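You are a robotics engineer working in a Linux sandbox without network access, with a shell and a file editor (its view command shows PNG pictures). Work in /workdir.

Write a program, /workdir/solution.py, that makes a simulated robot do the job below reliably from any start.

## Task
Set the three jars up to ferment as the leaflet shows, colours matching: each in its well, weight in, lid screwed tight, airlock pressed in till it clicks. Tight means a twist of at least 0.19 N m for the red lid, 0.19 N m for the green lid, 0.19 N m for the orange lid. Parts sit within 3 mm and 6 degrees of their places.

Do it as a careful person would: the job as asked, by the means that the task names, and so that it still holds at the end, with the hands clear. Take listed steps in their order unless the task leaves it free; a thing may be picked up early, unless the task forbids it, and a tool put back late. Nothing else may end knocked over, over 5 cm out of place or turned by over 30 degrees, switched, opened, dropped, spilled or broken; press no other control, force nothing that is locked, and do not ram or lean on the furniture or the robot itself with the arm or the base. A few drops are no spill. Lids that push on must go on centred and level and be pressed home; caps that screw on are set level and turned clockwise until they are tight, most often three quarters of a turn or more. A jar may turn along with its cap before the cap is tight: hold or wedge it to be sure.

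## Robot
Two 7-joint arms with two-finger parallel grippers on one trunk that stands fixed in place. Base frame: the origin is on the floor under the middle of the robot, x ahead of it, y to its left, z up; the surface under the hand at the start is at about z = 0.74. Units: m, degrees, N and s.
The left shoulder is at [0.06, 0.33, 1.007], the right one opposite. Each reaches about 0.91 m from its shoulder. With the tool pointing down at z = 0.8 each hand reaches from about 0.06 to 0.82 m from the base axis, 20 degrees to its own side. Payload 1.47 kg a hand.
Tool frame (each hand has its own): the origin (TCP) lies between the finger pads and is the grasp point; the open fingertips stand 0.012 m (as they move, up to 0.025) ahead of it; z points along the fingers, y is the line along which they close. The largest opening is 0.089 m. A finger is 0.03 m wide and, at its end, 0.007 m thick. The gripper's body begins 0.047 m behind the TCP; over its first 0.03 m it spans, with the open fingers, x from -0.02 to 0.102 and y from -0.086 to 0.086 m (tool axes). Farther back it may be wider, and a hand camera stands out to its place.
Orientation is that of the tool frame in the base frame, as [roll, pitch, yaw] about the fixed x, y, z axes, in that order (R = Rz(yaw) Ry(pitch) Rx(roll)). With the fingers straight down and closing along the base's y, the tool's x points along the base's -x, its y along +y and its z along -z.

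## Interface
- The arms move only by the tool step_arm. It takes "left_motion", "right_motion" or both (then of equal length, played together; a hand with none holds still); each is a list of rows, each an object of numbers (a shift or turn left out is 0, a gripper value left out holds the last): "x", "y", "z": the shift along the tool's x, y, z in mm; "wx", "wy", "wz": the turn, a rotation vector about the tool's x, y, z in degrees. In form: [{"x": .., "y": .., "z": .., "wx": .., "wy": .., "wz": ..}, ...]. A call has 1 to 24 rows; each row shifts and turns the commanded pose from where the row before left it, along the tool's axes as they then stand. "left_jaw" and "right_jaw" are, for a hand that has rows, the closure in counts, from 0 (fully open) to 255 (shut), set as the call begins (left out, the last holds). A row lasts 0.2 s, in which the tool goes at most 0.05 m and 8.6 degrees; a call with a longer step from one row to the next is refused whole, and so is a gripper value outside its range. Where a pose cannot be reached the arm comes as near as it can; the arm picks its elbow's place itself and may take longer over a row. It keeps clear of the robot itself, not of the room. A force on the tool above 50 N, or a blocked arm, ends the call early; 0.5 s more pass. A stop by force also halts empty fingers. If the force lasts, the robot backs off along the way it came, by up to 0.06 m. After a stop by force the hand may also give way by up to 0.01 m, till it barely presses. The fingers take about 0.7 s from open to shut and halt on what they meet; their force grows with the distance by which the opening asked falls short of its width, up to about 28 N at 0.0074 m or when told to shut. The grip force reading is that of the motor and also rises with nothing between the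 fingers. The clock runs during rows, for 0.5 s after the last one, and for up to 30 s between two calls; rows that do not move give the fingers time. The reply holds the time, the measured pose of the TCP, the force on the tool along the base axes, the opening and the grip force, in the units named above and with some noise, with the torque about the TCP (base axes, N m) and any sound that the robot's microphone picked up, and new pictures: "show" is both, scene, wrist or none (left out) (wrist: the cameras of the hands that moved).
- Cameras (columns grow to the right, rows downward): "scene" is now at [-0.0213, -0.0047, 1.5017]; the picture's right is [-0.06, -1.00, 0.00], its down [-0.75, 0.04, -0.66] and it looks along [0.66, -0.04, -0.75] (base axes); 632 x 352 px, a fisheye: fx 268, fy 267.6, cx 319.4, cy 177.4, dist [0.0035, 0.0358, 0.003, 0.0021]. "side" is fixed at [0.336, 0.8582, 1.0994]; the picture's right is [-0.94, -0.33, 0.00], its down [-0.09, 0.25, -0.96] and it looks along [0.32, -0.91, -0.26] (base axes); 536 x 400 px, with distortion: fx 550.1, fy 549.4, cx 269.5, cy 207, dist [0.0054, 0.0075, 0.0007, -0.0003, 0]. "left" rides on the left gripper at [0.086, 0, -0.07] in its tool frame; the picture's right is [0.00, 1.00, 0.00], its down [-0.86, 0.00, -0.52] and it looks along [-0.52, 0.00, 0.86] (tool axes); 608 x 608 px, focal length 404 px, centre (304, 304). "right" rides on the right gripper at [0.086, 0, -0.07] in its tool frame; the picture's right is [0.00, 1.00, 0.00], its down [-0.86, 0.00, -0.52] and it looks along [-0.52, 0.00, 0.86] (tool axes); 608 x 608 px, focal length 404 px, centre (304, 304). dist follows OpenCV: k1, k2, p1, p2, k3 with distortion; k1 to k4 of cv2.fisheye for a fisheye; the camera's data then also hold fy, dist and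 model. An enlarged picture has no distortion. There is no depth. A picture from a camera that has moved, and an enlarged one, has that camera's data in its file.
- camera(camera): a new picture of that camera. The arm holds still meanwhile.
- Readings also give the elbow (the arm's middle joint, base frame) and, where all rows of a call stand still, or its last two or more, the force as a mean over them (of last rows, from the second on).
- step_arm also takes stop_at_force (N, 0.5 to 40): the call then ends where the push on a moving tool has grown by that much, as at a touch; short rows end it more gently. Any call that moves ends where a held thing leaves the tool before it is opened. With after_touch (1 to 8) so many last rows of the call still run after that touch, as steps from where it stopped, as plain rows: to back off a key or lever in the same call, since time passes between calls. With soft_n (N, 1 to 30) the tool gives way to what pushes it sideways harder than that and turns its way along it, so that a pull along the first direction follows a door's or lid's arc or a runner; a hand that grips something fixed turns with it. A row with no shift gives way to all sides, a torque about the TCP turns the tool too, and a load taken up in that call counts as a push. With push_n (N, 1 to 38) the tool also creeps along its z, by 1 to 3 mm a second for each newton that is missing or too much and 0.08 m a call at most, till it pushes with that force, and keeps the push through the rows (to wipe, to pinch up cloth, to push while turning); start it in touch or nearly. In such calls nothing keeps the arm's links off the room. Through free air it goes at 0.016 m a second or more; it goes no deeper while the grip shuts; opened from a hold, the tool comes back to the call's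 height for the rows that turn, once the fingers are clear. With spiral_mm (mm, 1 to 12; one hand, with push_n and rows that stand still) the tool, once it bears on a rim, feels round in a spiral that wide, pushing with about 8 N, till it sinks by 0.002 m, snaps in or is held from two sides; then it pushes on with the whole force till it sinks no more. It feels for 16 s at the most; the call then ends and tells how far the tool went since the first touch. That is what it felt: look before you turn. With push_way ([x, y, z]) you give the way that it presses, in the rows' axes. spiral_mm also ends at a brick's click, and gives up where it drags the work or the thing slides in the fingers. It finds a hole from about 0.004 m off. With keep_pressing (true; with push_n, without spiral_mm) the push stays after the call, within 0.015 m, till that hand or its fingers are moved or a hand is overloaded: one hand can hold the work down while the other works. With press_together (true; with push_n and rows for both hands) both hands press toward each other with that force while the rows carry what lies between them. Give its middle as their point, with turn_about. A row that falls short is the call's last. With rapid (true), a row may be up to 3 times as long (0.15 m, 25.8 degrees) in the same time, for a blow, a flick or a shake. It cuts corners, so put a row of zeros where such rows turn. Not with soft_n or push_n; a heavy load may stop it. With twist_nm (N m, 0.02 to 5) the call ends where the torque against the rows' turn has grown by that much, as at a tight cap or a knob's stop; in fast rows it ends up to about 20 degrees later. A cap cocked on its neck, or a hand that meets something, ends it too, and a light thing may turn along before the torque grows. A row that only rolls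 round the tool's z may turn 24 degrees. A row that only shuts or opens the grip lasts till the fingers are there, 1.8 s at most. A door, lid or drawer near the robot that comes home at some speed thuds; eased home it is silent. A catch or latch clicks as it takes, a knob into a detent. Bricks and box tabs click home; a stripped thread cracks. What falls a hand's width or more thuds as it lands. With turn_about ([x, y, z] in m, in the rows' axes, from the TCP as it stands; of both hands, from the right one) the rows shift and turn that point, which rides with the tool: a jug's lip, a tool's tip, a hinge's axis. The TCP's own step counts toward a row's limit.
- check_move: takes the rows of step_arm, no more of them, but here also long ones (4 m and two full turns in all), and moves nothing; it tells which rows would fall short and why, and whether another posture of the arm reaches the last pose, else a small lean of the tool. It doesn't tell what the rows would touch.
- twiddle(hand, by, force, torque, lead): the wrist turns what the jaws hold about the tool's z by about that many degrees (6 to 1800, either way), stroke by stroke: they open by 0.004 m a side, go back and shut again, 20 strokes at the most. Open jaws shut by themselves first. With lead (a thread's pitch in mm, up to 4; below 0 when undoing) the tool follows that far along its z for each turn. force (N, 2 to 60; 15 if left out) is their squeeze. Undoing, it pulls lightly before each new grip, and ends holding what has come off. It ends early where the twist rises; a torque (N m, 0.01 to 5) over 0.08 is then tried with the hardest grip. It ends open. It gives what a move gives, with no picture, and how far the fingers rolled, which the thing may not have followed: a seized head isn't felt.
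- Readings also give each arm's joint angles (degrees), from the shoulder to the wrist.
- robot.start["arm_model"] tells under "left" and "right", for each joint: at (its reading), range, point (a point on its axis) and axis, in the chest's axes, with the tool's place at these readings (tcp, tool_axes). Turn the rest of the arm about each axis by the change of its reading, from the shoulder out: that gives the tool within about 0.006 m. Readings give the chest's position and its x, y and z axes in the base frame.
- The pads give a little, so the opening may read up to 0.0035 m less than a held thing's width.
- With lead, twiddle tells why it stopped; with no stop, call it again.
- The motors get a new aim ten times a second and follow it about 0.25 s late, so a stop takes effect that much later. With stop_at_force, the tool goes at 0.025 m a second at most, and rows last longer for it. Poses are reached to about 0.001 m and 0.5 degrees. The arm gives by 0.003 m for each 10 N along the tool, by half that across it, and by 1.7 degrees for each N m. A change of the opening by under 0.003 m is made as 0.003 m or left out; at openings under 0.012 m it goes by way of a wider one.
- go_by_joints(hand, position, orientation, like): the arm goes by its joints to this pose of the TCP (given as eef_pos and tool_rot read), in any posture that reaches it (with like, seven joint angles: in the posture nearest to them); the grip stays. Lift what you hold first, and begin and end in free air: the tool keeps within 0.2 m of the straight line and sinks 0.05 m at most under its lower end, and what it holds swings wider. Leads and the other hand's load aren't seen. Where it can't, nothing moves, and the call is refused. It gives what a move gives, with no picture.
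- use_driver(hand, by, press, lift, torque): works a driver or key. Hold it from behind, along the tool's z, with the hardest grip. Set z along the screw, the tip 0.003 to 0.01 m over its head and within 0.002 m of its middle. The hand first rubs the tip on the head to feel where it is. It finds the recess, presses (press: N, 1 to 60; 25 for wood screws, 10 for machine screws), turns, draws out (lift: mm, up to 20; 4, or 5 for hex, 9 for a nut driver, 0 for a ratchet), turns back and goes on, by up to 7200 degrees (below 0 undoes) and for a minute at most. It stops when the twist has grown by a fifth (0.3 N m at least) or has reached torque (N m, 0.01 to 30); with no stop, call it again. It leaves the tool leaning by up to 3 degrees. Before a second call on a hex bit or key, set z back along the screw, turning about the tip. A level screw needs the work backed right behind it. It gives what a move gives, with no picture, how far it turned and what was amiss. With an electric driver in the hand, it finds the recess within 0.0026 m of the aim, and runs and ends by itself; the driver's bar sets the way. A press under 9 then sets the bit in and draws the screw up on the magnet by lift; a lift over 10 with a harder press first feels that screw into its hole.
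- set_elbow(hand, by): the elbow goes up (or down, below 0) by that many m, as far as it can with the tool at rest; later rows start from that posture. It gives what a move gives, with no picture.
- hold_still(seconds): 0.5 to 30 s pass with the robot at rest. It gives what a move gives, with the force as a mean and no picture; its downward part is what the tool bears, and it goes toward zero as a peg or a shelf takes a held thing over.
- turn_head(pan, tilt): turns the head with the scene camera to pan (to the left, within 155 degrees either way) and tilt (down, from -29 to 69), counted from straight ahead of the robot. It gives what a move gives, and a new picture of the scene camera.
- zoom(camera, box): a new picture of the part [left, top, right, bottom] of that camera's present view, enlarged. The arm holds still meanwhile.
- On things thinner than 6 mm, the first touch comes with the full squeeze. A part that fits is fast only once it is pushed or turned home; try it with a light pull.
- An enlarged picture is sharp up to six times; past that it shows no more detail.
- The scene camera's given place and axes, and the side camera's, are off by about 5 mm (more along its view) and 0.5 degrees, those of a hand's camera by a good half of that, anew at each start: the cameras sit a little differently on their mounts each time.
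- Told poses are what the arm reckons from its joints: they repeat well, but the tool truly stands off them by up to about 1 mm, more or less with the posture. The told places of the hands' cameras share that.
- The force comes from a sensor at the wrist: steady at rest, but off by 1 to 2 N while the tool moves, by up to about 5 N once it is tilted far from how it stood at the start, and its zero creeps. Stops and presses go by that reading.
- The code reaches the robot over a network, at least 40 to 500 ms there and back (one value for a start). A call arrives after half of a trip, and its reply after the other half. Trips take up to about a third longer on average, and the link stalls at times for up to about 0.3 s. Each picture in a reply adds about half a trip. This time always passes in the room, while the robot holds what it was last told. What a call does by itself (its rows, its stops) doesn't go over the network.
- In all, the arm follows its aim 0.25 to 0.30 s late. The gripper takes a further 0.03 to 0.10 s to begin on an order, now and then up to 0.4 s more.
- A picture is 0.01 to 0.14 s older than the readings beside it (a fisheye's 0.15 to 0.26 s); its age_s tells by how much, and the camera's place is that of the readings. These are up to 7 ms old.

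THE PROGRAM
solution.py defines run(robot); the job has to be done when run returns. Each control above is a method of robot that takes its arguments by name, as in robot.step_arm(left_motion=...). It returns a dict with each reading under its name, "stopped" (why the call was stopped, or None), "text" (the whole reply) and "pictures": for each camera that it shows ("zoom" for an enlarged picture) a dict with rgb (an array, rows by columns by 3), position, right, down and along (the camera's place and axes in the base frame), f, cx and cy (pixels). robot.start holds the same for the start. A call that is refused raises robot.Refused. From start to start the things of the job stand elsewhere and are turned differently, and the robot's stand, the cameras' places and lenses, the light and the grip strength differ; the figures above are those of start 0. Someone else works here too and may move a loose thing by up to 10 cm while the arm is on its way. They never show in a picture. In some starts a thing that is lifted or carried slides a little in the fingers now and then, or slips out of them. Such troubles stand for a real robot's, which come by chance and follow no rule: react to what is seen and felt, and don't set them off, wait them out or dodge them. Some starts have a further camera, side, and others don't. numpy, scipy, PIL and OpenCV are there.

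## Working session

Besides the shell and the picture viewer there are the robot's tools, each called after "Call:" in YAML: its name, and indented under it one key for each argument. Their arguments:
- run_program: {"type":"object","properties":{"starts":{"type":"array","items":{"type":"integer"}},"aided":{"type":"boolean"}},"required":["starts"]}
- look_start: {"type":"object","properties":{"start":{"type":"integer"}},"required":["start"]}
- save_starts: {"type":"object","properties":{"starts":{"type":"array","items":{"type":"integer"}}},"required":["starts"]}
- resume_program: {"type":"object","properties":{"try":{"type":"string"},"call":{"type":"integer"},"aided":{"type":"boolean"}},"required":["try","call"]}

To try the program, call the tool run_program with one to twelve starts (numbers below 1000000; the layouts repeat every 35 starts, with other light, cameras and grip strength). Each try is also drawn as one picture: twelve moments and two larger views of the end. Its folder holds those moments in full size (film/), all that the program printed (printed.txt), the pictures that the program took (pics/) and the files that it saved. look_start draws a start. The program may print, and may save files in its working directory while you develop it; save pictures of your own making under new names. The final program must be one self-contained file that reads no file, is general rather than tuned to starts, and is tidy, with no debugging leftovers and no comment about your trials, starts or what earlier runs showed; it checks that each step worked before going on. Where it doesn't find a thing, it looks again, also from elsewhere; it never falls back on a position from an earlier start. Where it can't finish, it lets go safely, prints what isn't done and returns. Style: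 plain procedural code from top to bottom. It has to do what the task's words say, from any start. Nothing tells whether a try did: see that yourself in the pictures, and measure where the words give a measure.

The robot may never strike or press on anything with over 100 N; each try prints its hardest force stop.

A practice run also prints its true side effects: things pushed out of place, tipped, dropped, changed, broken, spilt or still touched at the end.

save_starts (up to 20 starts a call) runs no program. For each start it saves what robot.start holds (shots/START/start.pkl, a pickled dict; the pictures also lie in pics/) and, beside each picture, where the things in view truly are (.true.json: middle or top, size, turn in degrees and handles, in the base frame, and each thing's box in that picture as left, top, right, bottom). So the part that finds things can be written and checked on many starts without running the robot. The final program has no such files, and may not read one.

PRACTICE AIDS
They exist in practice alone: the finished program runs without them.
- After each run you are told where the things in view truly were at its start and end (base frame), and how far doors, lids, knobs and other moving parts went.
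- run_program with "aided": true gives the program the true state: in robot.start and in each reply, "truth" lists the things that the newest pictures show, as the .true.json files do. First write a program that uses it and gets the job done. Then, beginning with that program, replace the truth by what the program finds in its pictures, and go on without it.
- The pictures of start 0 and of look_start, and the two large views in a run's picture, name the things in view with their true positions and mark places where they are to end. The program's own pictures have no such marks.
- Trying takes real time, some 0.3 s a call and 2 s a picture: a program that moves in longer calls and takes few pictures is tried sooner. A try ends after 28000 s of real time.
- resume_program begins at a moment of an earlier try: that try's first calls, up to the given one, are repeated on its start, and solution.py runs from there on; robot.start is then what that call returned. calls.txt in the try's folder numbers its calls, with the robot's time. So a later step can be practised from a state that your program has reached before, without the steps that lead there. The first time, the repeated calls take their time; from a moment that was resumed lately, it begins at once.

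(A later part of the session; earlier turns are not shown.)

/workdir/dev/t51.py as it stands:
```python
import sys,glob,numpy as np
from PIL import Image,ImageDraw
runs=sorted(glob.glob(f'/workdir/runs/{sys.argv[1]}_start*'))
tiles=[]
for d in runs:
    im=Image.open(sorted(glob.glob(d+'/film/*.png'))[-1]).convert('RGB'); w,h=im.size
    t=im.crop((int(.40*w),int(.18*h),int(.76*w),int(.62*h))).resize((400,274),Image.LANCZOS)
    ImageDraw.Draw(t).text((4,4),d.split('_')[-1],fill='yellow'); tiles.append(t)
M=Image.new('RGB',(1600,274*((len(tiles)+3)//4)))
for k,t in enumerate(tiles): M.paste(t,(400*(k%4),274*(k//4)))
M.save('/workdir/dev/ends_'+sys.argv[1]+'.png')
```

```bash
cd /workdir; sed -n 1,420p solution.py
```

```text
"""Sets three jars up to ferment: jars into their wells, then weights, lids and airlocks."""
import itertools
import math

import cv2
import numpy as np
from scipy.optimize import least_squares
from scipy.spatial.transform import Rotation

COLOURS = ("red", "green", "orange")
UP = np.array([0.0, 0.0, 1.0])

# The robot. A hand's attitude is its heading (where its camera side points) and its lean from
# straight down toward that heading, so the fingers always close along a level line.
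SIDE = {"left": 1.0, "right": -1.0}
SHOULDER = {"left": np.array([0.06, 0.33, 1.007]), "right": np.array([0.06, -0.33, 1.007])}
OTHER = {"left": "right", "right": "left"}
TCP, CAMERA = np.zeros(3), np.array([0.086, 0.0, -0.07])
FULL_GAP = 0.089
# The least distance from the wrist to the shoulder at which the arm still moves freely.
FOLDED = 0.185
# How far the aim of a pushing hand is shifted along x, y and z for each N that is amiss.
GIVE = np.array([0.0003, 0.0003, 0.0005])

# Heights above the table and sizes of the parts, in m.
TABLE = 0.74
BOARD_TOP, WELL_FLOOR, WELL_PITCH = 0.028, 0.008, 0.105
JAR_HEIGHT, JAR_RADIUS, VEG_TOP = 0.108, 0.0315, 0.070
WEIGHT_HEIGHT, KNOB_WIDTH = 0.022, 0.014
LID_HEIGHT, LID_RADIUS = 0.020, 0.030
AIRLOCK_HEIGHT, AIRLOCK_FOOT = 0.083, 0.012
RIM = TABLE + WELL_FLOOR + JAR_HEIGHT

state = {}


class Trouble(Exception):
    """A step did not go as it should."""


def at(point, z):
    return np.array([point[0], point[1], z], float)


def apart(a, b):
    return math.hypot(a[0] - b[0], a[1] - b[1])


def way(degrees):
    return np.array([math.cos(math.radians(degrees)), math.sin(math.radians(degrees)), 0.0])


def wrap(degrees):
    return (degrees + 180.0) % 360.0 - 180.0


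# ---------------------------------------------------------------------------------------- moving

def call(name, **given):
    """Runs a control of the robot, keeps its readings and counts the clicks that were heard."""
    try:
        reply = getattr(state["robot"], name)(**given)
    except state["robot"].Refused as refusal:
        raise Trouble(f"{name} was refused: {refusal}")
    if "left_eef_pos" in reply:
        state["reading"] = reply
    state["clicks"] += any(sound in reply["text"].partition("heard:")[2] for sound in ("snap", "click"))
    return reply


def reading(hand, name):
    return np.array(state["reading"][f"{hand}_{name}"], float)


def measured(hand):
    return reading(hand, "eef_pos"), Rotation.from_euler("xyz", reading(hand, "tool_rot"), degrees=True).as_matrix()


def load(hand, point=TCP):
    """The force on the tool, and as a fourth value the twist about the upright line through a point of it."""
    force = reading(hand, "contact_force")
    torque = reading(hand, "wrist_torque") - np.cross(measured(hand)[1] @ point, force)
    return np.append(force, torque[2])


def attitude(heading, lean):
    return Rotation.from_euler("xyz", [180.0, -lean, heading], degrees=True).as_matrix()


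def righting_lean(axis):
    """The lean at which this direction of the tool frame points up."""
    return math.degrees(math.atan2(axis[0], -axis[2]))


def bearing(hand, point):
    """The heading that points from the shoulder to the point."""
    return math.degrees(math.atan2(point[1] - SHOULDER[hand][1], point[0] - SHOULDER[hand][0]))


def stretch(hand, tcp, heading, lean):
    """How far the wrist is from the shoulder."""
    z = attitude(heading, lean)[:, 2]
    to_shoulder = SHOULDER[hand] - (tcp - 0.247 * z)
    along = to_shoulder @ z
    return math.hypot(along, np.linalg.norm(to_shoulder - along * z) - 0.076)


def in_reach(hand, tcp, heading, lean, limit=0.630):
    return FOLDED <= stretch(hand, tcp, heading, lean) <= limit


def stretches(hand, *poses):
    """The stretches along the straight moves through these poses, each of x, y, z, heading and lean."""
    between = np.concatenate([np.linspace(first, second, 8)[1:] for first, second in zip(poses, poses[1:])])
    return [stretch(hand, pose[:3], pose[3], pose[4]) for pose in between]


def drawn_in(hand, tcp, heading, lean, limit):
    """The place, moved toward the shoulder as far as the arm's reach requires."""
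    places = [tcp - back * way(bearing(hand, tcp)) for back in np.arange(0.0, 0.15, 0.005)]
    return next((place for place in places if stretch(hand, place, heading, lean) <= limit), tcp)


def least_lean(hand, tcp, off_heading=0.0, limit=0.630):
    for lean in range(60):
        if in_reach(hand, tcp, bearing(hand, tcp) + off_heading, lean, limit):
            return float(lean)
    raise Trouble("it is out of reach")


def fingertip(gap):
    """The middle between the fingertips in the tool frame: they advance as they close."""
    return np.array([0.0, 0.0, math.sqrt(0.055 ** 2 - (0.0355 - (FULL_GAP - gap) / 2) ** 2) - 0.030])


def place_of(hand, point=TCP):
    """Where a point of the tool frame is commanded to be."""
    aim = state[hand]
    return aim["position"] + aim["axes"] @ point


def follow_reading(hand, share):
    """Draws the record of the commanded pose toward the measured one."""
    aim = state[hand]
    position, axes = measured(hand)
    shift = position - aim["position"]
    turn = Rotation.from_matrix(axes @ aim["axes"].T).as_rotvec()
    aim["position"] = aim["position"] + shift * (1.0 if np.linalg.norm(shift) > 0.0016 else share)
    turn = turn * (1.0 if np.linalg.norm(turn) > 0.012 else share)
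    aim["axes"] = Rotation.from_rotvec(turn).as_matrix() @ aim["axes"]


def move(hand, goal, heading=None, lean=None, point=TCP, step=0.04, turn=7.0, gap=None, free=True, **options):
    """Takes a point of the tool frame straight to the goal. A free move has to arrive; any other may be stopped."""
    aim = state[hand]
    start, heading0, lean0 = place_of(hand, point), aim["heading"], aim["lean"]
    heading = heading0 if heading is None else heading
    lean = lean0 if lean is None else lean
    swing = math.hypot(heading - heading0, lean - lean0)
    length = np.linalg.norm(goal - start) + math.radians(swing) * np.linalg.norm(point)
    count = max(1, math.ceil(length / step), math.ceil(swing / turn))
    if gap is not None:
        options[f"{hand}_jaw"] = int(round(255 * (1 - gap / FULL_GAP)))

    def pose_at(share):
        h, l = heading0 + share * (heading - heading0), lean0 + share * (lean - lean0)
        axes = attitude(h, l)
        return {"position": start + share * (goal - start) - axes @ point, "axes": axes, "heading": h, "lean": l}

    for first in range(0, count, 24):
        last, rows = min(first + 24, count), []
        for k in range(first, last):
            pose = pose_at((k + 1) / count)
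            shift = aim["axes"].T @ (pose["position"] - aim["position"]) * 1000
            roll = Rotation.from_matrix(aim["axes"].T @ pose["axes"]).as_rotvec(degrees=True)
            rows.append(dict(zip(("x", "y", "z", "wx", "wy", "wz"), map(float, [*shift, *roll]))))
            aim = pose
        reply = call("step_arm", **{f"{hand}_motion": rows}, **options)
        position, axes = measured(hand)

        def miss(pose):
            off = Rotation.from_matrix(axes @ pose["axes"].T).magnitude()
            return np.linalg.norm(position - pose["position"]) + 0.1 * off

        short = miss(aim) > 0.008
        if reply["stopped"] or (short and free):
            aim = min((pose_at(s) for s in np.linspace(first / count, last / count, 200)), key=miss)
        state[hand] = aim
        if "now the measured one" in (reply["stopped"] or ""):
            follow_reading(hand, 1.0)
        elif free:
            follow_reading(hand, 0.2)
        if "left the tool" in (reply["stopped"] or ""):
            raise Trouble("it slipped out of the fingers")
        if free and (reply["stopped"] or short):
            raise Trouble(f"the {hand} arm did not get through: {reply['stopped'] or 'out of reach'}")
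        if reply["stopped"]:
            break
    return reply


def lower(hand, z, point, force, step=0.005, **options):
    """Lowers a point of the tool to a height, or until it meets something; gives the height reached."""
    move(hand, at(place_of(hand, point), z), point=point, step=step, free=False, stop_at_force=force, **options)
    return place_of(hand, point)[2]


def press(hand, zero, most, depth):
    """Presses down in small steps, giving way sideways, till it clicks, bears with so many N or has gone so deep."""
    clicks, floor, force = state["clicks"], place_of(hand)[2] - depth, load(hand) - zero
    while state["clicks"] == clicks and force[2] < most and place_of(hand)[2] > floor:
        move(hand, place_of(hand) + at(GIVE * force[:3], -0.002), step=0.0015, free=False)
        force = load(hand) - zero
    move(hand, measured(hand)[0], step=0.004, free=False)


def lift(hand, z, point=TCP, step=0.03, **options):
    return move(hand, at(place_of(hand, point), z), point=point, step=step, **options)


def set_gap(hand, gap, **options):
    """Sets the fingers and gives the opening that they reach."""
    jaw = {f"{hand}_motion": [{"z": 0.0}] * 3, f"{hand}_jaw": int(round(255 * (1 - gap / FULL_GAP)))}
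    call("step_arm", **jaw, **options)
    return float(reading(hand, "finger_gap"))


def swing_to(hand, position, heading, lean):
    """Goes by the joints into the plain elbow-up posture."""
    like = [-SIDE[hand] * bearing(hand, position), 0.0, 0.0, 110.0, 0.0, 70.0, 0.0]
    reply = call("go_by_joints", hand=hand, position=[float(v) for v in position],
                 orientation=[180.0, -float(lean), float(heading)], like=like)
    state[hand] = dict(position=np.array(position, float), axes=attitude(heading, lean), heading=heading, lean=lean)
    follow_reading(hand, 0.0)
    if reply["stopped"]:
        raise Trouble(f"the {hand} arm did not get through: {reply['stopped']}")


def travel(hand, goal, heading, lean, height, point=TCP, **options):
    """Up to a clear height, across, and down to the goal."""
    if place_of(hand, point)[2] < height - 0.003:
        lift(hand, height, point)
    move(hand, at(goal, max(height, goal[2])), heading, lean, point, **options)
    if goal[2] < height - 0.003:
        move(hand, goal, point=point)


# ---------------------------------------------------------------------------------------- seeing

# A thing is a dict of kind, colour, foot and axis. Its shape is a list of convex turned parts:
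# (radius, height above the foot) pairs, and the look of that part, with {} for the thing's colour.
RING = [(0.0429, 0.0)], "{}"
BAND = [(0.032, 0.074), (0.032, 0.081)], "{} jar"
GLASS = [(0.0309, 0.005), (0.0309, 0.087), (0.0266, 0.108)], "grey"
DISC = [(0.0194, 0.0), (0.02055, 0.0012), (0.02055, 0.0088), (0.0194, 0.010)], "glass"
SKIRT = [(0.03025, 0.0), (0.03025, 0.0158)], "{}"
GROMMET = [(0.0104, 0.016), (0.0104, 0.020)], "dark"
CAP = [(0.0165, 0.075), (0.0165, 0.081), (0.0145, 0.083)], "{}"
SHAPE = {
    "well": [RING, ([(0.036, 0.0002)], None)],
    "jar": [([(0.026, 0.004), (0.026, 0.068)], "{} jar"), BAND],
    "mouth": [GLASS, ([(0.024, 0.070)], None)],
    "weight": [DISC, ([(0.007, 0.010), (0.007, 0.022)], "glass")],
    "lid": [SKIRT, GROMMET],
    "airlock": [CAP, ([(0.014, 0.038), (0.014, 0.075)], "white"), ([(0.008, 0.016), (0.008, 0.038)], "white"),
                ([(0.0045, 0.0), (0.0045, 0.016)], "white")],
}
EDGES = {"well": [RING], "jar": [BAND], "mouth": [GLASS], "weight": [DISC], "lid": [SKIRT, GROMMET], "airlock": [CAP]}
OUTLINE_POINTS = 90
# The tilts at which a thing comes to rest, each with the height of its foot above the table.
RESTS = {
    "well": [(0, BOARD_TOP)],
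    "jar": [(0, 0.0), (90, JAR_RADIUS), (36, 0.023)],
    "weight": [(0, 0.0), (90, 0.021), (139, 0.021), (180, 0.022)],
    "lid": [(0, 0.0), (90, LID_RADIUS), (180, 0.020)],
    "airlock": [(0, AIRLOCK_FOOT), (88, 0.014)],
}


def ramp(values, low, high):
    return np.clip((values - low) / (high - low), 0.0, 1.0)


def develop(taken, camera):
    """Adds to a picture how much each pixel has of each look, judged against the colour of the table."""
    picture = {key: np.array(taken[key], float) for key in ("position", "right", "down", "along", "f", "cx", "cy")}
    smooth = cv2.GaussianBlur(taken["rgb"].astype(np.float32), (0, 0), 0.8)
    if camera not in state["table"]:
        lit = smooth[smooth[..., 1] > 0.6 * np.median(smooth[..., 1])]
        blue = np.log((lit[:, 2] + 6) / (lit[:, 0] + 6))
        state["table"][camera] = np.median(lit[abs(blue - np.percentile(blue, 80)) < 0.12], 0)
    r, g, b = np.moveaxis(np.log((smooth + 6) / (state["table"][camera] + 6)), -1, 0)
    light, warm, yellow = g, r - g, g - b
    # Where the red channel is overexposed it is taken to be as strong as the rest of the hue suggests.
    warm = warm + np.maximum(0.85 * yellow - warm, 0) * ramp(smooth[..., 0], 245, 252)
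    picture["hue"] = smooth / state["table"][camera] @ np.array([[0, 1, 0], [0.3, -1, 1], [0, 0, -1]], np.float32)
    wood = ramp(abs(warm - 0.48), 0.11, 0.07) * ramp(yellow, 0.33, 0.42)
    pale = ramp(yellow + np.maximum(warm, 0), 0.36, 0.27)
    picture["shows"] = {
        "red": ramp(warm - yellow, 0.35, 0.75),
        "green": ramp(yellow - 1.5 * warm, 0.4, 0.8),
        "orange": ramp(np.minimum(warm, yellow + 0.05), 0.53, 0.66),
        "red jar": ramp(warm - yellow, 0.03, 0.18) * ramp(yellow - 0.15 * warm, 0.19, 0.12),
        "green jar": ramp(yellow, 0.17, 0.25) * ramp(yellow - warm, 0.02, 0.1) * ramp(warm, 0.37, 0.27),
        "orange jar": ramp(warm - 0.5 * yellow, 0.16, 0.3) * ramp(yellow - 0.15 * warm, 0.09, 0.16) * (1 - wood),
        "glass": ramp(yellow - warm, 0.04, 0.10) * pale * ramp(light, -0.65, -0.4),
        "grey": ramp(light, -0.1, -0.35) * ramp(warm, 0.5, 0.35) * ramp(yellow, 0.45, 0.3),
        "white": ramp(light, 0.0, 0.2) * ramp(warm, 0.03, 0.08) * ramp(warm + yellow, 0.75, 0.55),
        "dark": ramp(np.maximum(r, g), -0.15, -0.6),
    }
    return picture


def remounted(picture, mount):
    """The picture with its camera shifted and turned, in the camera's own axes."""
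    axes = np.stack([picture["right"], picture["down"], picture["along"]], 1)
    right, down, along = (axes @ Rotation.from_rotvec(mount[3:]).as_matrix()).T
    return dict(picture, position=picture["position"] + axes @ mount[:3], right=right, down=down, along=along)


def project(picture, points):
    ray = points - picture["position"]
    depth = np.maximum(ray @ picture["along"], 0.02)
    flat = np.stack([ray @ picture["right"], ray @ picture["down"]], -1) / depth[..., None]
    return flat * picture["f"] + [picture["cx"], picture["cy"]]


def in_view(picture, pixels, margin):
    return ((pixels > margin) & (pixels < np.array(picture["hue"].shape[1::-1]) - margin)).all(-1)


def sample(image, pixels):
    return cv2.remap(image, (pixels - 0.5).astype(np.float32), None, cv2.INTER_LINEAR)


def across(axis):
    """Two unit vectors square to the axis and to each other."""
    first = np.cross(axis, [0.6, 0.8, 0.01] if abs(axis[2]) > 0.5 else UP)
    first /= np.linalg.norm(first)
    return np.array([first, np.cross(axis, first)])


def surface(thing, profile, count=72):
    angles = np.arange(count) * 2 * np.pi / count
    outward = np.stack([np.cos(angles), np.sin(angles)], 1) @ across(thing["axis"])
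    return np.concatenate([thing["foot"] + height * thing["axis"] + radius * outward for radius, height in profile])


def middle(thing):
    """The middle of a thing's main part."""
    return thing["foot"] + thing["axis"] * np.mean([height for _, height in SHAPE[thing["kind"]][0][0]])


def upright(thing):
    return thing["axis"][2] > math.cos(math.radians(5))


def rings(thing):
    """The thing's outer shape as (radius, height) pairs."""
    if thing["kind"] == "jar":
        return [(JAR_RADIUS, 0.0), (JAR_RADIUS, 0.044), (JAR_RADIUS, 0.087), (0.027, JAR_HEIGHT)]
    return [ring for profile, _ in SHAPE[thing["kind"]] for ring in profile]


def hull(thing):
    return surface(thing, rings(thing), 16)


def likeness(picture, thing, shifts):
    """How well the picture shows the thing, from 0 to 1, at each of these shifts of its place."""
    centre = project(picture, middle(thing))
    spots = project(picture, middle(thing) + shifts)
    if not in_view(picture, spots, -40).any():
        return np.zeros(len(shifts))
    pieces = []
    for part in SHAPE[thing["kind"]]:
        points, look = surface(thing, part[0], 24), part[1] and part[1].format(thing["colour"])
        staves = [points[[k, (k + 1) % 24, 24 + k, 24 + (k + 1) % 24]] for k in range(24)] if part is BAND else [points]
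        nearness = points.mean(0) @ (picture["position"] - middle(thing))
        pieces += [(nearness, project(picture, stave) - centre, look) for stave in staves]
    looks = list(dict.fromkeys([None] + [look for _, _, look in pieces]))
    size = max(np.abs(corners).max() for _, corners, _ in pieces)
    scale = min(1.0, 40 / size)
    border = int(size * scale / 6) + 2
    half = int(size * scale) + border + 1
    drawing = np.zeros((2 * half + 1, 2 * half + 1), np.uint8)
    for _, corners, look in sorted(pieces, key=lambda piece: piece[0]):
        outline = cv2.convexHull(np.round((corners * scale + half) * 16).astype(np.int32))
        cv2.fillConvexPoly(drawing, outline, looks.index(look), shift=4)
    spots = np.clip(spots, -200, 850) * scale
    corner = spots.min(0) - half - 1
    window = np.array([[scale, 0, scale / 2 - corner[0]], [0, scale, scale / 2 - corner[1]]])
    extent = tuple(int(v) for v in spots.max(0) - corner + half + 3)
    answers = []
    for number, look in enumerate(looks):
        inside = (drawing == number).astype(np.float32)
        if look and inside.sum() > 0.04 * np.count_nonzero(drawing):
            around = cv2.dilate(inside, cv2.getStructuringElement(cv2.MORPH_ELLIPSE, (2 * border + 1,) * 2)) - inside
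            seen = cv2.warpAffine(picture["shows"][look], window, extent)
            answers.append(cv2.matchTemplate(seen, inside / inside.sum() - around / around.sum(), cv2.TM_CCORR))
    return sample(np.mean(answers[:1] + answers, 0), (spots - corner - half + 0.5)[:, None])[:, 0]


def grid(half, step, axes=np.eye(3)[:2]):
    line = np.arange(-round(half / step), round(half / step) + 1) * step
    return np.stack(np.meshgrid(*[line] * len(axes)), -1).reshape(-1, len(axes)) @ axes


def search(pictures, poses, shifts):
    """The pose, with one of the shifts, that the pictures show best. It comes with its score."""
    best = None
    for pose in poses:
        scores = np.mean([likeness(picture, pose, shifts) for picture in pictures], 0)
        scores *= 1.0 if upright(pose) else 0.85
        if best is None or scores.max() > best["score"]:
            best = dict(pose, foot=pose["foot"] + shifts[scores.argmax()], score=float(scores.max()))
    return best


def posed(thing, place, axis):
```

Call:
run_program:
  starts: [32,33,34,1000,1003,1007,1012,1016,1021,1025,1029,1033]

```text
start 32: the program ran to its end; ended at 1006 s after 566 calls; force stops 0; side effects: none; picture: runs/050_start32/film.png
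truly, at the start (base frame, m): jar board middle [0.692, -0.044, 0.754], turned -90.0 degrees; beet jar middle [0.866, 0.197, 0.794], turned -55.0 degrees; glass weight middle [0.471, 0.293, 0.751], turned -116.0 degrees; bean jar middle [0.844, 0.325, 0.794], turned -76.0 degrees; glass weight middle [0.469, 0.17, 0.751], turned -122.0 degrees; carrot jar middle [0.689, 0.19, 0.794], turned -84.0 degrees; glass weight middle [0.492, 0.023, 0.751], turned -105.0 degrees; red lid middle [0.474, -0.314, 0.75], turned -99.0 degrees; red airlock middle [0.722, -0.405, 0.793], turned -78.0 degrees; green lid middle [0.599, -0.385, 0.75], turned -96.0 degrees; green airlock middle [0.736, -0.473, 0.793], turned -78.0 degrees; orange lid middle [0.569, -0.221, 0.75], turned -67.0 degrees; orange airlock middle [0.708, -0.336, 0.793], turned -78.0 degrees
truly, at the end (base frame, m): jar board middle [0.693, -0.043, 0.754], turned -90.0 degrees; beet jar middle [0.694, 0.063, 0.802], turned -66.0 degrees; glass weight middle [0.693, 0.063, 0.829], turned -143.0 degrees; bean jar middle [0.694, -0.043, 0.802], turned -112.0 degrees; glass weight middle [0.694, -0.042, 0.829], turned -149.0 degrees; carrot jar middle [0.693, -0.148, 0.802], turned -111.0 degrees; glass weight middle [0.692, -0.148, 0.829], turned -139.0 degrees; red lid middle [0.694, 0.063, 0.854], turned -108.0 degrees; red airlock middle [0.694, 0.063, 0.89], turned -2.0 degrees; green lid middle [0.694, -0.043, 0.854], turned -70.0 degrees; green airlock middle [0.694, -0.043, 0.89], turned -38.0 degrees; orange lid middle [0.693, -0.148, 0.854], turned -75.0 degrees; orange airlock middle [0.693, -0.148, 0.89], turned -63.0 degrees; airlock stand middle [0.722, -0.405, 0.754], turned -78.0 degrees
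All three jars are set up.

start 33: the program ran to its end; ended at 1033 s after 642 calls; force stops 0; side effects: none; picture: runs/050_start33/film.png
truly, at the start (base frame, m): jar board middle [0.703, -0.053, 0.754], turned -91.0 degrees; beet jar middle [0.758, 0.282, 0.794], turned -110.0 degrees; glass weight middle [0.492, 0.206, 0.751], turned -113.0 degrees; bean jar middle [0.796, 0.4, 0.794], turned -66.0 degrees; glass weight middle [0.578, 0.235, 0.751], turned -85.0 degrees; carrot jar middle [0.858, 0.131, 0.794], turned -105.0 degrees; glass weight middle [0.594, 0.089, 0.751], turned -123.0 degrees; red lid middle [0.459, -0.415, 0.75], turned -117.0 degrees; red airlock middle [0.737, -0.362, 0.793], turned -98.0 degrees; green lid middle [0.528, -0.234, 0.75], turned -120.0 degrees; green airlock middle [0.727, -0.431, 0.793], turned -98.0 degrees; orange lid middle [0.552, -0.138, 0.75], turned -97.0 degrees; orange airlock middle [0.746, -0.292, 0.793], turned -98.0 degrees
truly, at the end (base frame, m): jar board middle [0.705, -0.052, 0.754], turned -91.0 degrees; beet jar middle [0.707, 0.054, 0.802], turned -139.0 degrees; glass weight middle [0.705, -0.051, 0.829], turned -169.0 degrees; bean jar middle [0.705, -0.051, 0.802], turned -136.0 degrees; glass weight middle [0.706, 0.053, 0.829], turned -99.0 degrees; carrot jar middle [0.704, -0.156, 0.802], turned -136.0 degrees; glass weight middle [0.705, -0.157, 0.829], turned -147.0 degrees; red lid middle [0.707, 0.054, 0.854], turned -117.0 degrees; red airlock middle [0.707, 0.054, 0.89], turned -129.0 degrees; green lid middle [0.705, -0.051, 0.854], turned -171.0 degrees; green airlock middle [0.705, -0.051, 0.89], turned -59.0 degrees; orange lid middle [0.704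, -0.156, 0.854], turned -157.0 degrees; orange airlock middle [0.704, -0.156, 0.89], turned -100.0 degrees
The orange jar: it slipped out of the fingers.
The green weight: the fingers did not close on it.
All three jars are set up.

start 34: the program ran to its end; ended at 1056 s after 566 calls; force stops 0; side effects: none; picture: runs/050_start34/film.png
truly, at the start (base frame, m): jar board middle [0.724, -0.055, 0.754], turned -84.0 degrees; beet jar middle [0.839, 0.282, 0.794], turned -56.0 degrees; glass weight middle [0.477, 0.242, 0.751], turned -66.0 degrees; bean jar middle [0.64, 0.401, 0.794], turned -60.0 degrees; glass weight middle [0.506, 0.134, 0.751], turned -89.0 degrees; carrot jar middle [0.733, 0.231, 0.794], turned -106.0 degrees; glass weight middle [0.587, 0.096, 0.751], turned -64.0 degrees; red lid middle [0.46, -0.333, 0.75], turned -73.0 degrees; red airlock middle [0.751, -0.353, 0.793], turned -67.0 degrees; green lid middle [0.507, -0.229, 0.75], turned -95.0 degrees; green airlock middle [0.778, -0.418, 0.793], turned -67.0 degrees; orange lid middle [0.605, -0.298, 0.75], turned -92.0 degrees; orange airlock middle [0.723, -0.289, 0.793], turned -67.0 degrees
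truly, at the end (base frame, m): jar board middle [0.725, -0.054, 0.754], turned -84.0 degrees; beet jar middle [0.715, 0.052, 0.802], turned -91.0 degrees; glass weight middle [0.715, 0.052, 0.829], turned -84.0 degrees; bean jar middle [0.725, -0.053, 0.802], turned -103.0 degrees; glass weight middle [0.735, -0.156, 0.829], turned -116.0 degrees; carrot jar middle [0.735, -0.157, 0.802], turned -126.0 degrees; glass weight middle [0.726, -0.053, 0.829], turned -99.0 degrees; red lid middle [0.715, 0.052, 0.854], turned -90.0 degrees; red airlock middle [0.715, 0.052, 0.89], turned 15.0 degrees; green lid middle [0.725, -0.053, 0.854], turned -136.0 degrees; green airlock middle [0.725, -0.053, 0.89], turned -41.0 degrees; orange lid middle [0.735, -0.157, 0.854], turned -85.0 degrees; orange airlock middle [0.735, -0.157, 0.89], turned -67.0 degrees
All three jars are set up.

start 1000: the program ran to its end; ended at 1034 s after 606 calls; force stops 0; side effects: none; picture: runs/050_start1000/film.png
truly, at the start (base frame, m): jar board middle [0.695, -0.044, 0.754], turned -90.0 degrees; beet jar middle [0.841, 0.244, 0.794], turned -74.0 degrees; glass weight middle [0.514, 0.3, 0.751], turned -57.0 degrees; bean jar middle [0.668, 0.325, 0.794], turned -101.0 degrees; glass weight middle [0.631, 0.24, 0.751], turned -110.0 degrees; carrot jar middle [0.847, 0.13, 0.794], turned -81.0 degrees; glass weight middle [0.501, 0.046, 0.751], turned -66.0 degrees; red lid middle [0.468, -0.347, 0.75], turned -79.0 degrees; red airlock middle [0.767, -0.358, 0.793], turned -91.0 degrees; green lid middle [0.624, -0.393, 0.75], turned -60.0 degrees; green airlock middle [0.766, -0.428, 0.793], turned -91.0 degrees; orange lid middle [0.585, -0.152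, 0.75], turned -111.0 degrees; orange airlock middle [0.769, -0.288, 0.793], turned -91.0 degrees
truly, at the end (base frame, m): jar board middle [0.697, -0.044, 0.754], turned -90.0 degrees; beet jar middle [0.698, 0.062, 0.802], turned -101.0 degrees; glass weight middle [0.695, -0.043, 0.829], turned -108.0 degrees; bean jar middle [0.697, -0.044, 0.802], turned -146.0 degrees; glass weight middle [0.699, 0.062, 0.829], turned -120.0 degrees; carrot jar middle [0.697, -0.148, 0.802], turned -158.0 degrees; glass weight middle [0.697, -0.147, 0.829], turned -105.0 degrees; red lid middle [0.698, 0.062, 0.854], turned -91.0 degrees; red airlock middle [0.698, 0.062, 0.89], turned 0.0 degrees; green lid middle [0.697, -0.044, 0.854], turned -95.0 degrees; green airlock middle [0.697, -0.044, 0.89], turned -52.0 degrees; orange lid middle [0.697, -0.148, 0.854], turned 68.0 degrees; orange airlock middle [0.697, -0.148, 0.89], turned -75.0 degrees
All three jars are set up.

start 1003: the program ran to its end; ended at 1072 s after 569 calls; force stops 0; side effects: none; picture: runs/050_start1003/film.png
truly, at the start (base frame, m): jar board middle [0.711, -0.046, 0.754], turned -90.0 degrees; beet jar middle [0.87, 0.169, 0.794], turned -42.0 degrees; glass weight middle [0.602, 0.341, 0.751], turned -105.0 degrees; bean jar middle [0.725, 0.422, 0.794], turned -80.0 degrees; glass weight middle [0.498, 0.126, 0.751], turned -99.0 degrees; carrot jar middle [0.663, 0.208, 0.794], turned -127.0 degrees; glass weight middle [0.56, 0.033, 0.751], turned -73.0 degrees; red lid middle [0.483, -0.341, 0.75], turned -101.0 degrees; red airlock middle [0.745, -0.387, 0.793], turned -93.0 degrees; green lid middle [0.646, -0.366, 0.75], turned -89.0 degrees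; green airlock middle [0.741, -0.456, 0.793], turned -93.0 degrees; orange lid middle [0.601, -0.217, 0.75], turned -64.0 degrees; orange airlock middle [0.749, -0.317, 0.793], turned -93.0 degrees
truly, at the end (base frame, m): jar board middle [0.712, -0.045, 0.754], turned -89.0 degrees; beet jar middle [0.711, 0.061, 0.802], turned -55.0 degrees; glass weight middle [0.712, 0.061, 0.829], turned -132.0 degrees; bean jar middle [0.713, -0.044, 0.802], turned -129.0 degrees; glass weight middle [0.713, -0.044, 0.829], turned -125.0 degrees; carrot jar middle [0.714, -0.15, 0.802], turned -156.0 degrees; glass weight middle [0.714, -0.151, 0.829], turned -108.0 degrees; red lid middle [0.711, 0.061, 0.854], turned -113.0 degrees; red airlock middle [0.711, 0.061, 0.89], turned -2.0 degrees; green lid middle [0.713, -0.044, 0.854], turned -135.0 degrees; green airlock middle [0.713, -0.044, 0.89], turned -53.0 degrees; orange lid middle [0.714, -0.15, 0.854], turned -79.0 degrees; orange airlock middle [0.714, -0.15, 0.89], turned -84.0 degrees
The orange weight: it slipped out of the fingers.
The red lid: it slipped out of the fingers.
All three jars are set up.

start 1007: the program ran to its end; ended at 1186 s after 609 calls; force stops 0; side effects: none; picture: runs/050_start1007/film.png
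truly, at the start (base frame, m): jar board middle [0.715, -0.058, 0.754], turned -93.0 degrees; beet jar middle [0.874, 0.159, 0.794], turned -87.0 degrees; glass weight middle [0.711, 0.349, 0.751], turned -65.0 degrees; bean jar middle [0.619, 0.396, 0.794], turned -70.0 degrees; glass weight middle [0.633, 0.234, 0.751], turned -104.0 degrees; carrot jar middle [0.712, 0.229, 0.794], turned -82.0 degrees; glass weight middle [0.536, 0.145, 0.751], turned -61.0 degrees; red lid middle [0.502, -0.318, 0.75], turned -115.0 degrees; red airlock middle [0.757, -0.354, 0.793], turned -78.0 degrees; green lid middle [0.646, -0.371, 0.75], turned -74.0 degrees; green airlock middle [0.771, -0.422, 0.793], turned -78.0 degrees; orange lid middle [0.514, -0.118, 0.75], turned -81.0 degrees; orange airlock middle [0.743, -0.285, 0.793], turned -78.0 degrees
truly, at the end (base frame, m): jar board middle [0.716, -0.058, 0.754], turned -93.0 degrees; beet jar middle [0.721, 0.047, 0.802], turned -99.0 degrees; glass weight middle [0.719, 0.047, 0.829], turned -93.0 degrees; bean jar middle [0.717, -0.058, 0.802], turned -108.0 degrees; glass weight middle [0.718, -0.058, 0.829], turned -153.0 degrees; carrot jar middle [0.711, -0.163, 0.802], turned -105.0 degrees; glass weight middle [0.712, -0.163, 0.829], turned -92.0 degrees; red lid middle [0.721, 0.047, 0.854], turned -125.0 degrees; red airlock middle [0.721, 0.047, 0.89], turned -3.0 degrees; green lid middle [0.717, -0.058, 0.854], turned -64.0 degrees; green airlock middle [0.717, -0.058, 0.89], turned -56.0 degrees; orange lid middle [0.711, -0.163, 0.854], turned -136.0 degrees; orange airlock middle [0.711, -0.163, 0.89], turned -33.0 degrees
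The green jar: it is nowhere to be seen.
All three jars are set up.

start 1012: the program ran to its end; ended at 980 s after 527 calls; force stops 0; side effects: none; picture: runs/050_start1012/film.png
truly, at the start (base frame, m): jar board middle [0.692, -0.044, 0.754], turned -90.0 degrees; beet jar middle [0.866, 0.197, 0.794], turned -55.0 degrees; glass weight middle [0.471, 0.293, 0.751], turned -116.0 degrees; bean jar middle [0.844, 0.325, 0.794], turned -76.0 degrees; glass weight middle [0.469, 0.17, 0.751], turned -122.0 degrees; carrot jar middle [0.689, 0.19, 0.794], turned -84.0 degrees; glass weight middle [0.492, 0.023, 0.751], turned -105.0 degrees; red lid middle [0.474, -0.314, 0.75], turned -99.0 degrees; red airlock middle [0.722, -0.405, 0.793], turned -78.0 degrees; green lid middle [0.599, -0.385, 0.75], turned -96.0 degrees; green airlock middle [0.736, -0.473, 0.793], turned -78.0 degrees; orange lid middle [0.569, -0.221, 0.75], turned -67.0 degrees; orange airlock middle [0.708, -0.336, 0.793], turned -78.0 degrees
truly, at the end (base frame, m): jar board middle [0.693, -0.043, 0.754], turned -90.0 degrees; beet jar middle [0.694, 0.063, 0.802], turned -74.0 degrees; glass weight middle [0.694, 0.062, 0.829], turned -149.0 degrees; bean jar middle [0.694, -0.042, 0.802], turned -119.0 degrees; glass weight middle [0.693, -0.042, 0.829], turned -155.0 degrees; carrot jar middle [0.693, -0.148, 0.802], turned -110.0 degrees; glass weight middle [0.693, -0.148, 0.829], turned -109.0 degrees; red lid middle [0.694, 0.063, 0.854], turned -122.0 degrees; red airlock middle [0.694, 0.063, 0.89], turned -3.0 degrees; green lid middle [0.694, -0.042, 0.854], turned 179.0 degrees; green airlock middle [0.694, -0.042, 0.89], turned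 -39.0 degrees; orange lid middle [0.693, -0.148, 0.854], turned -81.0 degrees; orange airlock middle [0.693, -0.148, 0.89], turned -63.0 degrees; airlock stand middle [0.722, -0.405, 0.754], turned -78.0 degrees
The orange weight: it is no longer there.
All three jars are set up.

start 1016: the program ran to its end; ended at 1084 s after 553 calls; force stops 0; side effects: none; picture: runs/050_start1016/film.png
truly, at the start (base frame, m): jar board middle [0.685, -0.045, 0.754], turned -86.0 degrees; beet jar middle [0.825, 0.263, 0.794], turned -49.0 degrees; glass weight middle [0.472, 0.3, 0.751], turned -110.0 degrees; bean jar middle [0.672, 0.309, 0.794], turned -122.0 degrees; glass weight middle [0.569, 0.276, 0.751], turned -78.0 degrees; carrot jar middle [0.677, 0.208, 0.794], turned -105.0 degrees; glass weight middle [0.574, 0.191, 0.751], turned -98.0 degrees; red lid middle [0.503, -0.345, 0.75], turned -87.0 degrees; red airlock middle [0.709, -0.372, 0.793], turned -83.0 degrees; green lid middle [0.595, -0.371, 0.75], turned -72.0 degrees; green airlock middle [0.717, -0.442, 0.793], turned -83.0 degrees; orange lid middle [0.542, -0.195, 0.75], turned -64.0 degrees; orange airlock middle [0.701, -0.303, 0.793], turned -83.0 degrees
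truly, at the end (base frame, m): jar board middle [0.686, -0.044, 0.754], turned -86.0 degrees; beet jar middle [0.678, 0.061, 0.802], turned -77.0 degrees; glass weight middle [0.687, -0.043, 0.829], turned -160.0 degrees; bean jar middle [0.687, -0.043, 0.802], turned -164.0 degrees; glass weight middle [0.678, 0.06, 0.829], turned -107.0 degrees; carrot jar middle [0.695, -0.148, 0.802], turned -88.0 degrees; glass weight middle [0.693, -0.148, 0.829], turned -139.0 degrees; red lid middle [0.678, 0.061, 0.854], turned -99.0 degrees; red airlock middle [0.678, 0.061, 0.89], turned 8.0 degrees; green lid middle [0.687, -0.043, 0.854], turned -50.0 degrees; green airlock middle [0.687, -0.043, 0.89], turned -43.0 degrees; orange lid middle [0.695, -0.148, 0.854], turned -107.0 degrees; orange airlock middle [0.695, -0.148, 0.89], turned -67.0 degrees; airlock stand middle [0.709, -0.373, 0.754], turned -83.0 degrees
All three jars are set up.

start 1021: the program ran to its end; ended at 986 s after 594 calls; force stops 0; side effects: none; picture: runs/050_start1021/film.png
truly, at the start (base frame, m): jar board middle [0.723, -0.047, 0.754], turned -84.0 degrees; beet jar middle [0.816, 0.284, 0.794], turned -49.0 degrees; glass weight middle [0.589, 0.301, 0.751], turned -93.0 degrees; bean jar middle [0.721, 0.389, 0.794], turned -86.0 degrees; glass weight middle [0.492, 0.143, 0.751], turned -96.0 degrees; carrot jar middle [0.662, 0.231, 0.794], turned -96.0 degrees; glass weight middle [0.552, 0.073, 0.751], turned -125.0 degrees; red lid middle [0.445, -0.32, 0.75], turned -122.0 degrees; red airlock middle [0.707, -0.345, 0.793], turned -86.0 degrees; green lid middle [0.601, -0.372, 0.75], turned -77.0 degrees; green airlock middle [0.712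, -0.415, 0.793], turned -86.0 degrees; orange lid middle [0.505, -0.135, 0.75], turned -122.0 degrees; orange airlock middle [0.701, -0.276, 0.793], turned -86.0 degrees; airlock stand middle [0.707, -0.345, 0.754], turned -86.0 degrees
truly, at the end (base frame, m): jar board middle [0.724, -0.046, 0.754], turned -84.0 degrees; beet jar middle [0.712, 0.059, 0.802], turned -80.0 degrees; glass weight middle [0.712, 0.06, 0.829], turned -125.0 degrees; bean jar middle [0.724, -0.046, 0.802], turned -119.0 degrees; glass weight middle [0.723, -0.046, 0.829], turned -120.0 degrees; carrot jar middle [0.737, -0.151, 0.802], turned -122.0 degrees; glass weight middle [0.737, -0.151, 0.829], turned -160.0 degrees; red lid middle [0.712, 0.059, 0.854], turned -142.0 degrees; red airlock middle [0.712, 0.059, 0.89], turned 5.0 degrees; green lid middle [0.724, -0.046, 0.854], turned -52.0 degrees; green airlock middle [0.724, -0.046, 0.89], turned -48.0 degrees; orange lid middle [0.737, -0.151, 0.854], turned 178.0 degrees; orange airlock middle [0.737, -0.151, 0.89], turned -70.0 degrees
All three jars are set up.

start 1025: the program ran to its end; ended at 974 s after 591 calls; force stops 0; side effects: none; picture: runs/050_start1025/film.png
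truly, at the start (base frame, m): jar board middle [0.722, -0.059, 0.754], turned -90.0 degrees; beet jar middle [0.836, 0.237, 0.794], turned -53.0 degrees; glass weight middle [0.45, 0.264, 0.751], turned -59.0 degrees; bean jar middle [0.693, 0.292, 0.794], turned -72.0 degrees; glass weight middle [0.588, 0.253, 0.751], turned -100.0 degrees; carrot jar middle [0.707, 0.172, 0.794], turned -98.0 degrees; glass weight middle [0.542, 0.029, 0.751], turned -106.0 degrees; red lid middle [0.494, -0.393, 0.75], turned -122.0 degrees; red airlock middle [0.732, -0.361, 0.793], turned -69.0 degrees; green lid middle [0.615, -0.38, 0.75], turned -84.0 degrees; green airlock middle [0.757, -0.427, 0.793], turned -69.0 degrees; orange lid middle [0.566, -0.134, 0.75], turned -57.0 degrees; orange airlock middle [0.708, -0.296, 0.793], turned -69.0 degrees
truly, at the end (base frame, m): jar board middle [0.723, -0.058, 0.754], turned -90.0 degrees; beet jar middle [0.723, 0.048, 0.802], turned -81.0 degrees; glass weight middle [0.721, -0.055, 0.829], turned -99.0 degrees; bean jar middle [0.722, -0.057, 0.802], turned -106.0 degrees; glass weight middle [0.722, 0.048, 0.829], turned -112.0 degrees; carrot jar middle [0.722, -0.163, 0.802], turned -146.0 degrees; glass weight middle [0.722, -0.162, 0.829], turned -154.0 degrees; red lid middle [0.723, 0.048, 0.854], turned -122.0 degrees; red airlock middle [0.723, 0.048, 0.89], turned 5.0 degrees; green lid middle [0.722, -0.057, 0.854], turned -77.0 degrees; green airlock middle [0.722, -0.057, 0.89], turned -32.0 degrees; orange lid middle [0.722, -0.163, 0.854], turned -94.0 degrees; orange airlock middle [0.722, -0.163, 0.89], turned -67.0 degrees
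The orange weight: it is no longer there.
All three jars are set up.

start 1029: the program ran to its end; ended at 976 s after 575 calls; force stops 0; side effects: none; picture: runs/050_start1029/film.png
truly, at the start (base frame, m): jar board middle [0.705, -0.047, 0.754], turned -87.0 degrees; beet jar middle [0.82, 0.27, 0.794], turned -88.0 degrees; glass weight middle [0.706, 0.366, 0.751], turned -117.0 degrees; bean jar middle [0.817, 0.402, 0.794], turned -80.0 degrees; glass weight middle [0.603, 0.279, 0.751], turned -64.0 degrees; carrot jar middle [0.7, 0.229, 0.794], turned -123.0 degrees; glass weight middle [0.507, 0.117, 0.751], turned -88.0 degrees; red lid middle [0.448, -0.343, 0.75], turned -69.0 degrees; red airlock middle [0.725, -0.341, 0.793], turned -83.0 degrees; green lid middle [0.578, -0.346, 0.75], turned -126.0 degrees; green airlock middle [0.733, -0.411, 0.793], turned -83.0 degrees; orange lid middle [0.55, -0.195, 0.75], turned -98.0 degrees; orange airlock middle [0.717, -0.272, 0.793], turned -83.0 degrees; airlock stand middle [0.725, -0.341, 0.754], turned -83.0 degrees
truly, at the end (base frame, m): jar board middle [0.706, -0.046, 0.754], turned -87.0 degrees; beet jar middle [0.7, 0.06, 0.802], turned -110.0 degrees; glass weight middle [0.7, 0.061, 0.829], turned -140.0 degrees; bean jar middle [0.706, -0.045, 0.802], turned -115.0 degrees; glass weight middle [0.706, -0.045, 0.829], turned -122.0 degrees; carrot jar middle [0.711, -0.15, 0.802], turned -148.0 degrees; glass weight middle [0.712, -0.15, 0.829], turned -123.0 degrees; red lid middle [0.7, 0.06, 0.854], turned -74.0 degrees; red airlock middle [0.7, 0.06, 0.89], turned 8.0 degrees; green lid middle [0.706, -0.045, 0.854], turned -145.0 degrees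; green airlock middle [0.706, -0.045, 0.89], turned -56.0 degrees; orange lid middle [0.711, -0.15, 0.854], turned -141.0 degrees; orange airlock middle [0.711, -0.15, 0.89], turned -100.0 degrees
All three jars are set up.

start 1033: the program ran to its end; ended at 1075 s after 531 calls; force stops 0; side effects: none; picture: runs/050_start1033/film.png
truly, at the start (base frame, m): jar board middle [0.695, -0.047, 0.754], turned -87.0 degrees; beet jar middle [0.825, 0.282, 0.794], turned -43.0 degrees; glass weight middle [0.445, 0.209, 0.751], turned -103.0 degrees; bean jar middle [0.675, 0.307, 0.794], turned -111.0 degrees; glass weight middle [0.521, 0.255, 0.751], turned -101.0 degrees; carrot jar middle [0.651, 0.205, 0.794], turned -97.0 degrees; glass weight middle [0.582, 0.092, 0.751], turned -75.0 degrees; red lid middle [0.613, -0.483, 0.75], turned -70.0 degrees; red airlock middle [0.725, -0.381, 0.793], turned -100.0 degrees; green lid middle [0.52, -0.345, 0.75], turned -70.0 degrees; green airlock middle [0.713, -0.45, 0.793], turned -100.0 degrees; orange lid middle [0.481, -0.147, 0.75], turned -113.0 degrees; orange airlock middle [0.737, -0.312, 0.793], turned -100.0 degrees
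truly, at the end (base frame, m): jar board middle [0.697, -0.046, 0.754], turned -87.0 degrees; beet jar middle [0.691, 0.06, 0.802], turned -77.0 degrees; glass weight middle [0.703, -0.151, 0.829], turned -151.0 degrees; bean jar middle [0.696, -0.045, 0.802], turned -149.0 degrees; glass weight middle [0.691, 0.06, 0.829], turned -119.0 degrees; carrot jar middle [0.703, -0.151, 0.802], turned -168.0 degrees; glass weight middle [0.696, -0.045, 0.829], turned -87.0 degrees; red lid middle [0.691, 0.06, 0.854], turned -58.0 degrees; red airlock middle [0.691, 0.06, 0.89], turned -113.0 degrees; green lid middle [0.696, -0.045, 0.854], turned -94.0 degrees; green airlock middle [0.696, -0.045, 0.89], turned -61.0 degrees; orange lid middle [0.703, -0.151, 0.854], turned -170.0 degrees; orange airlock middle [0.703, -0.151, 0.89], turned -85.0 degrees; airlock stand middle [0.724, -0.381, 0.754], turned -100.0 degrees
All three jars are set up.
```

```bash
cd /workdir/dev; python3 t51.py 050; ls -la ends_050.png; ls ../runs/050_start1025; cat ../runs/050_start1025/printed.txt | head -30
```

```text
-rw-r--r-- 1 agent agent 1018186 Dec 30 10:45 ends_050.png
calls.txt
film
film.png
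pics
printed.txt
solution.py
The orange weight: it is no longer there.
All three jars are set up.
```

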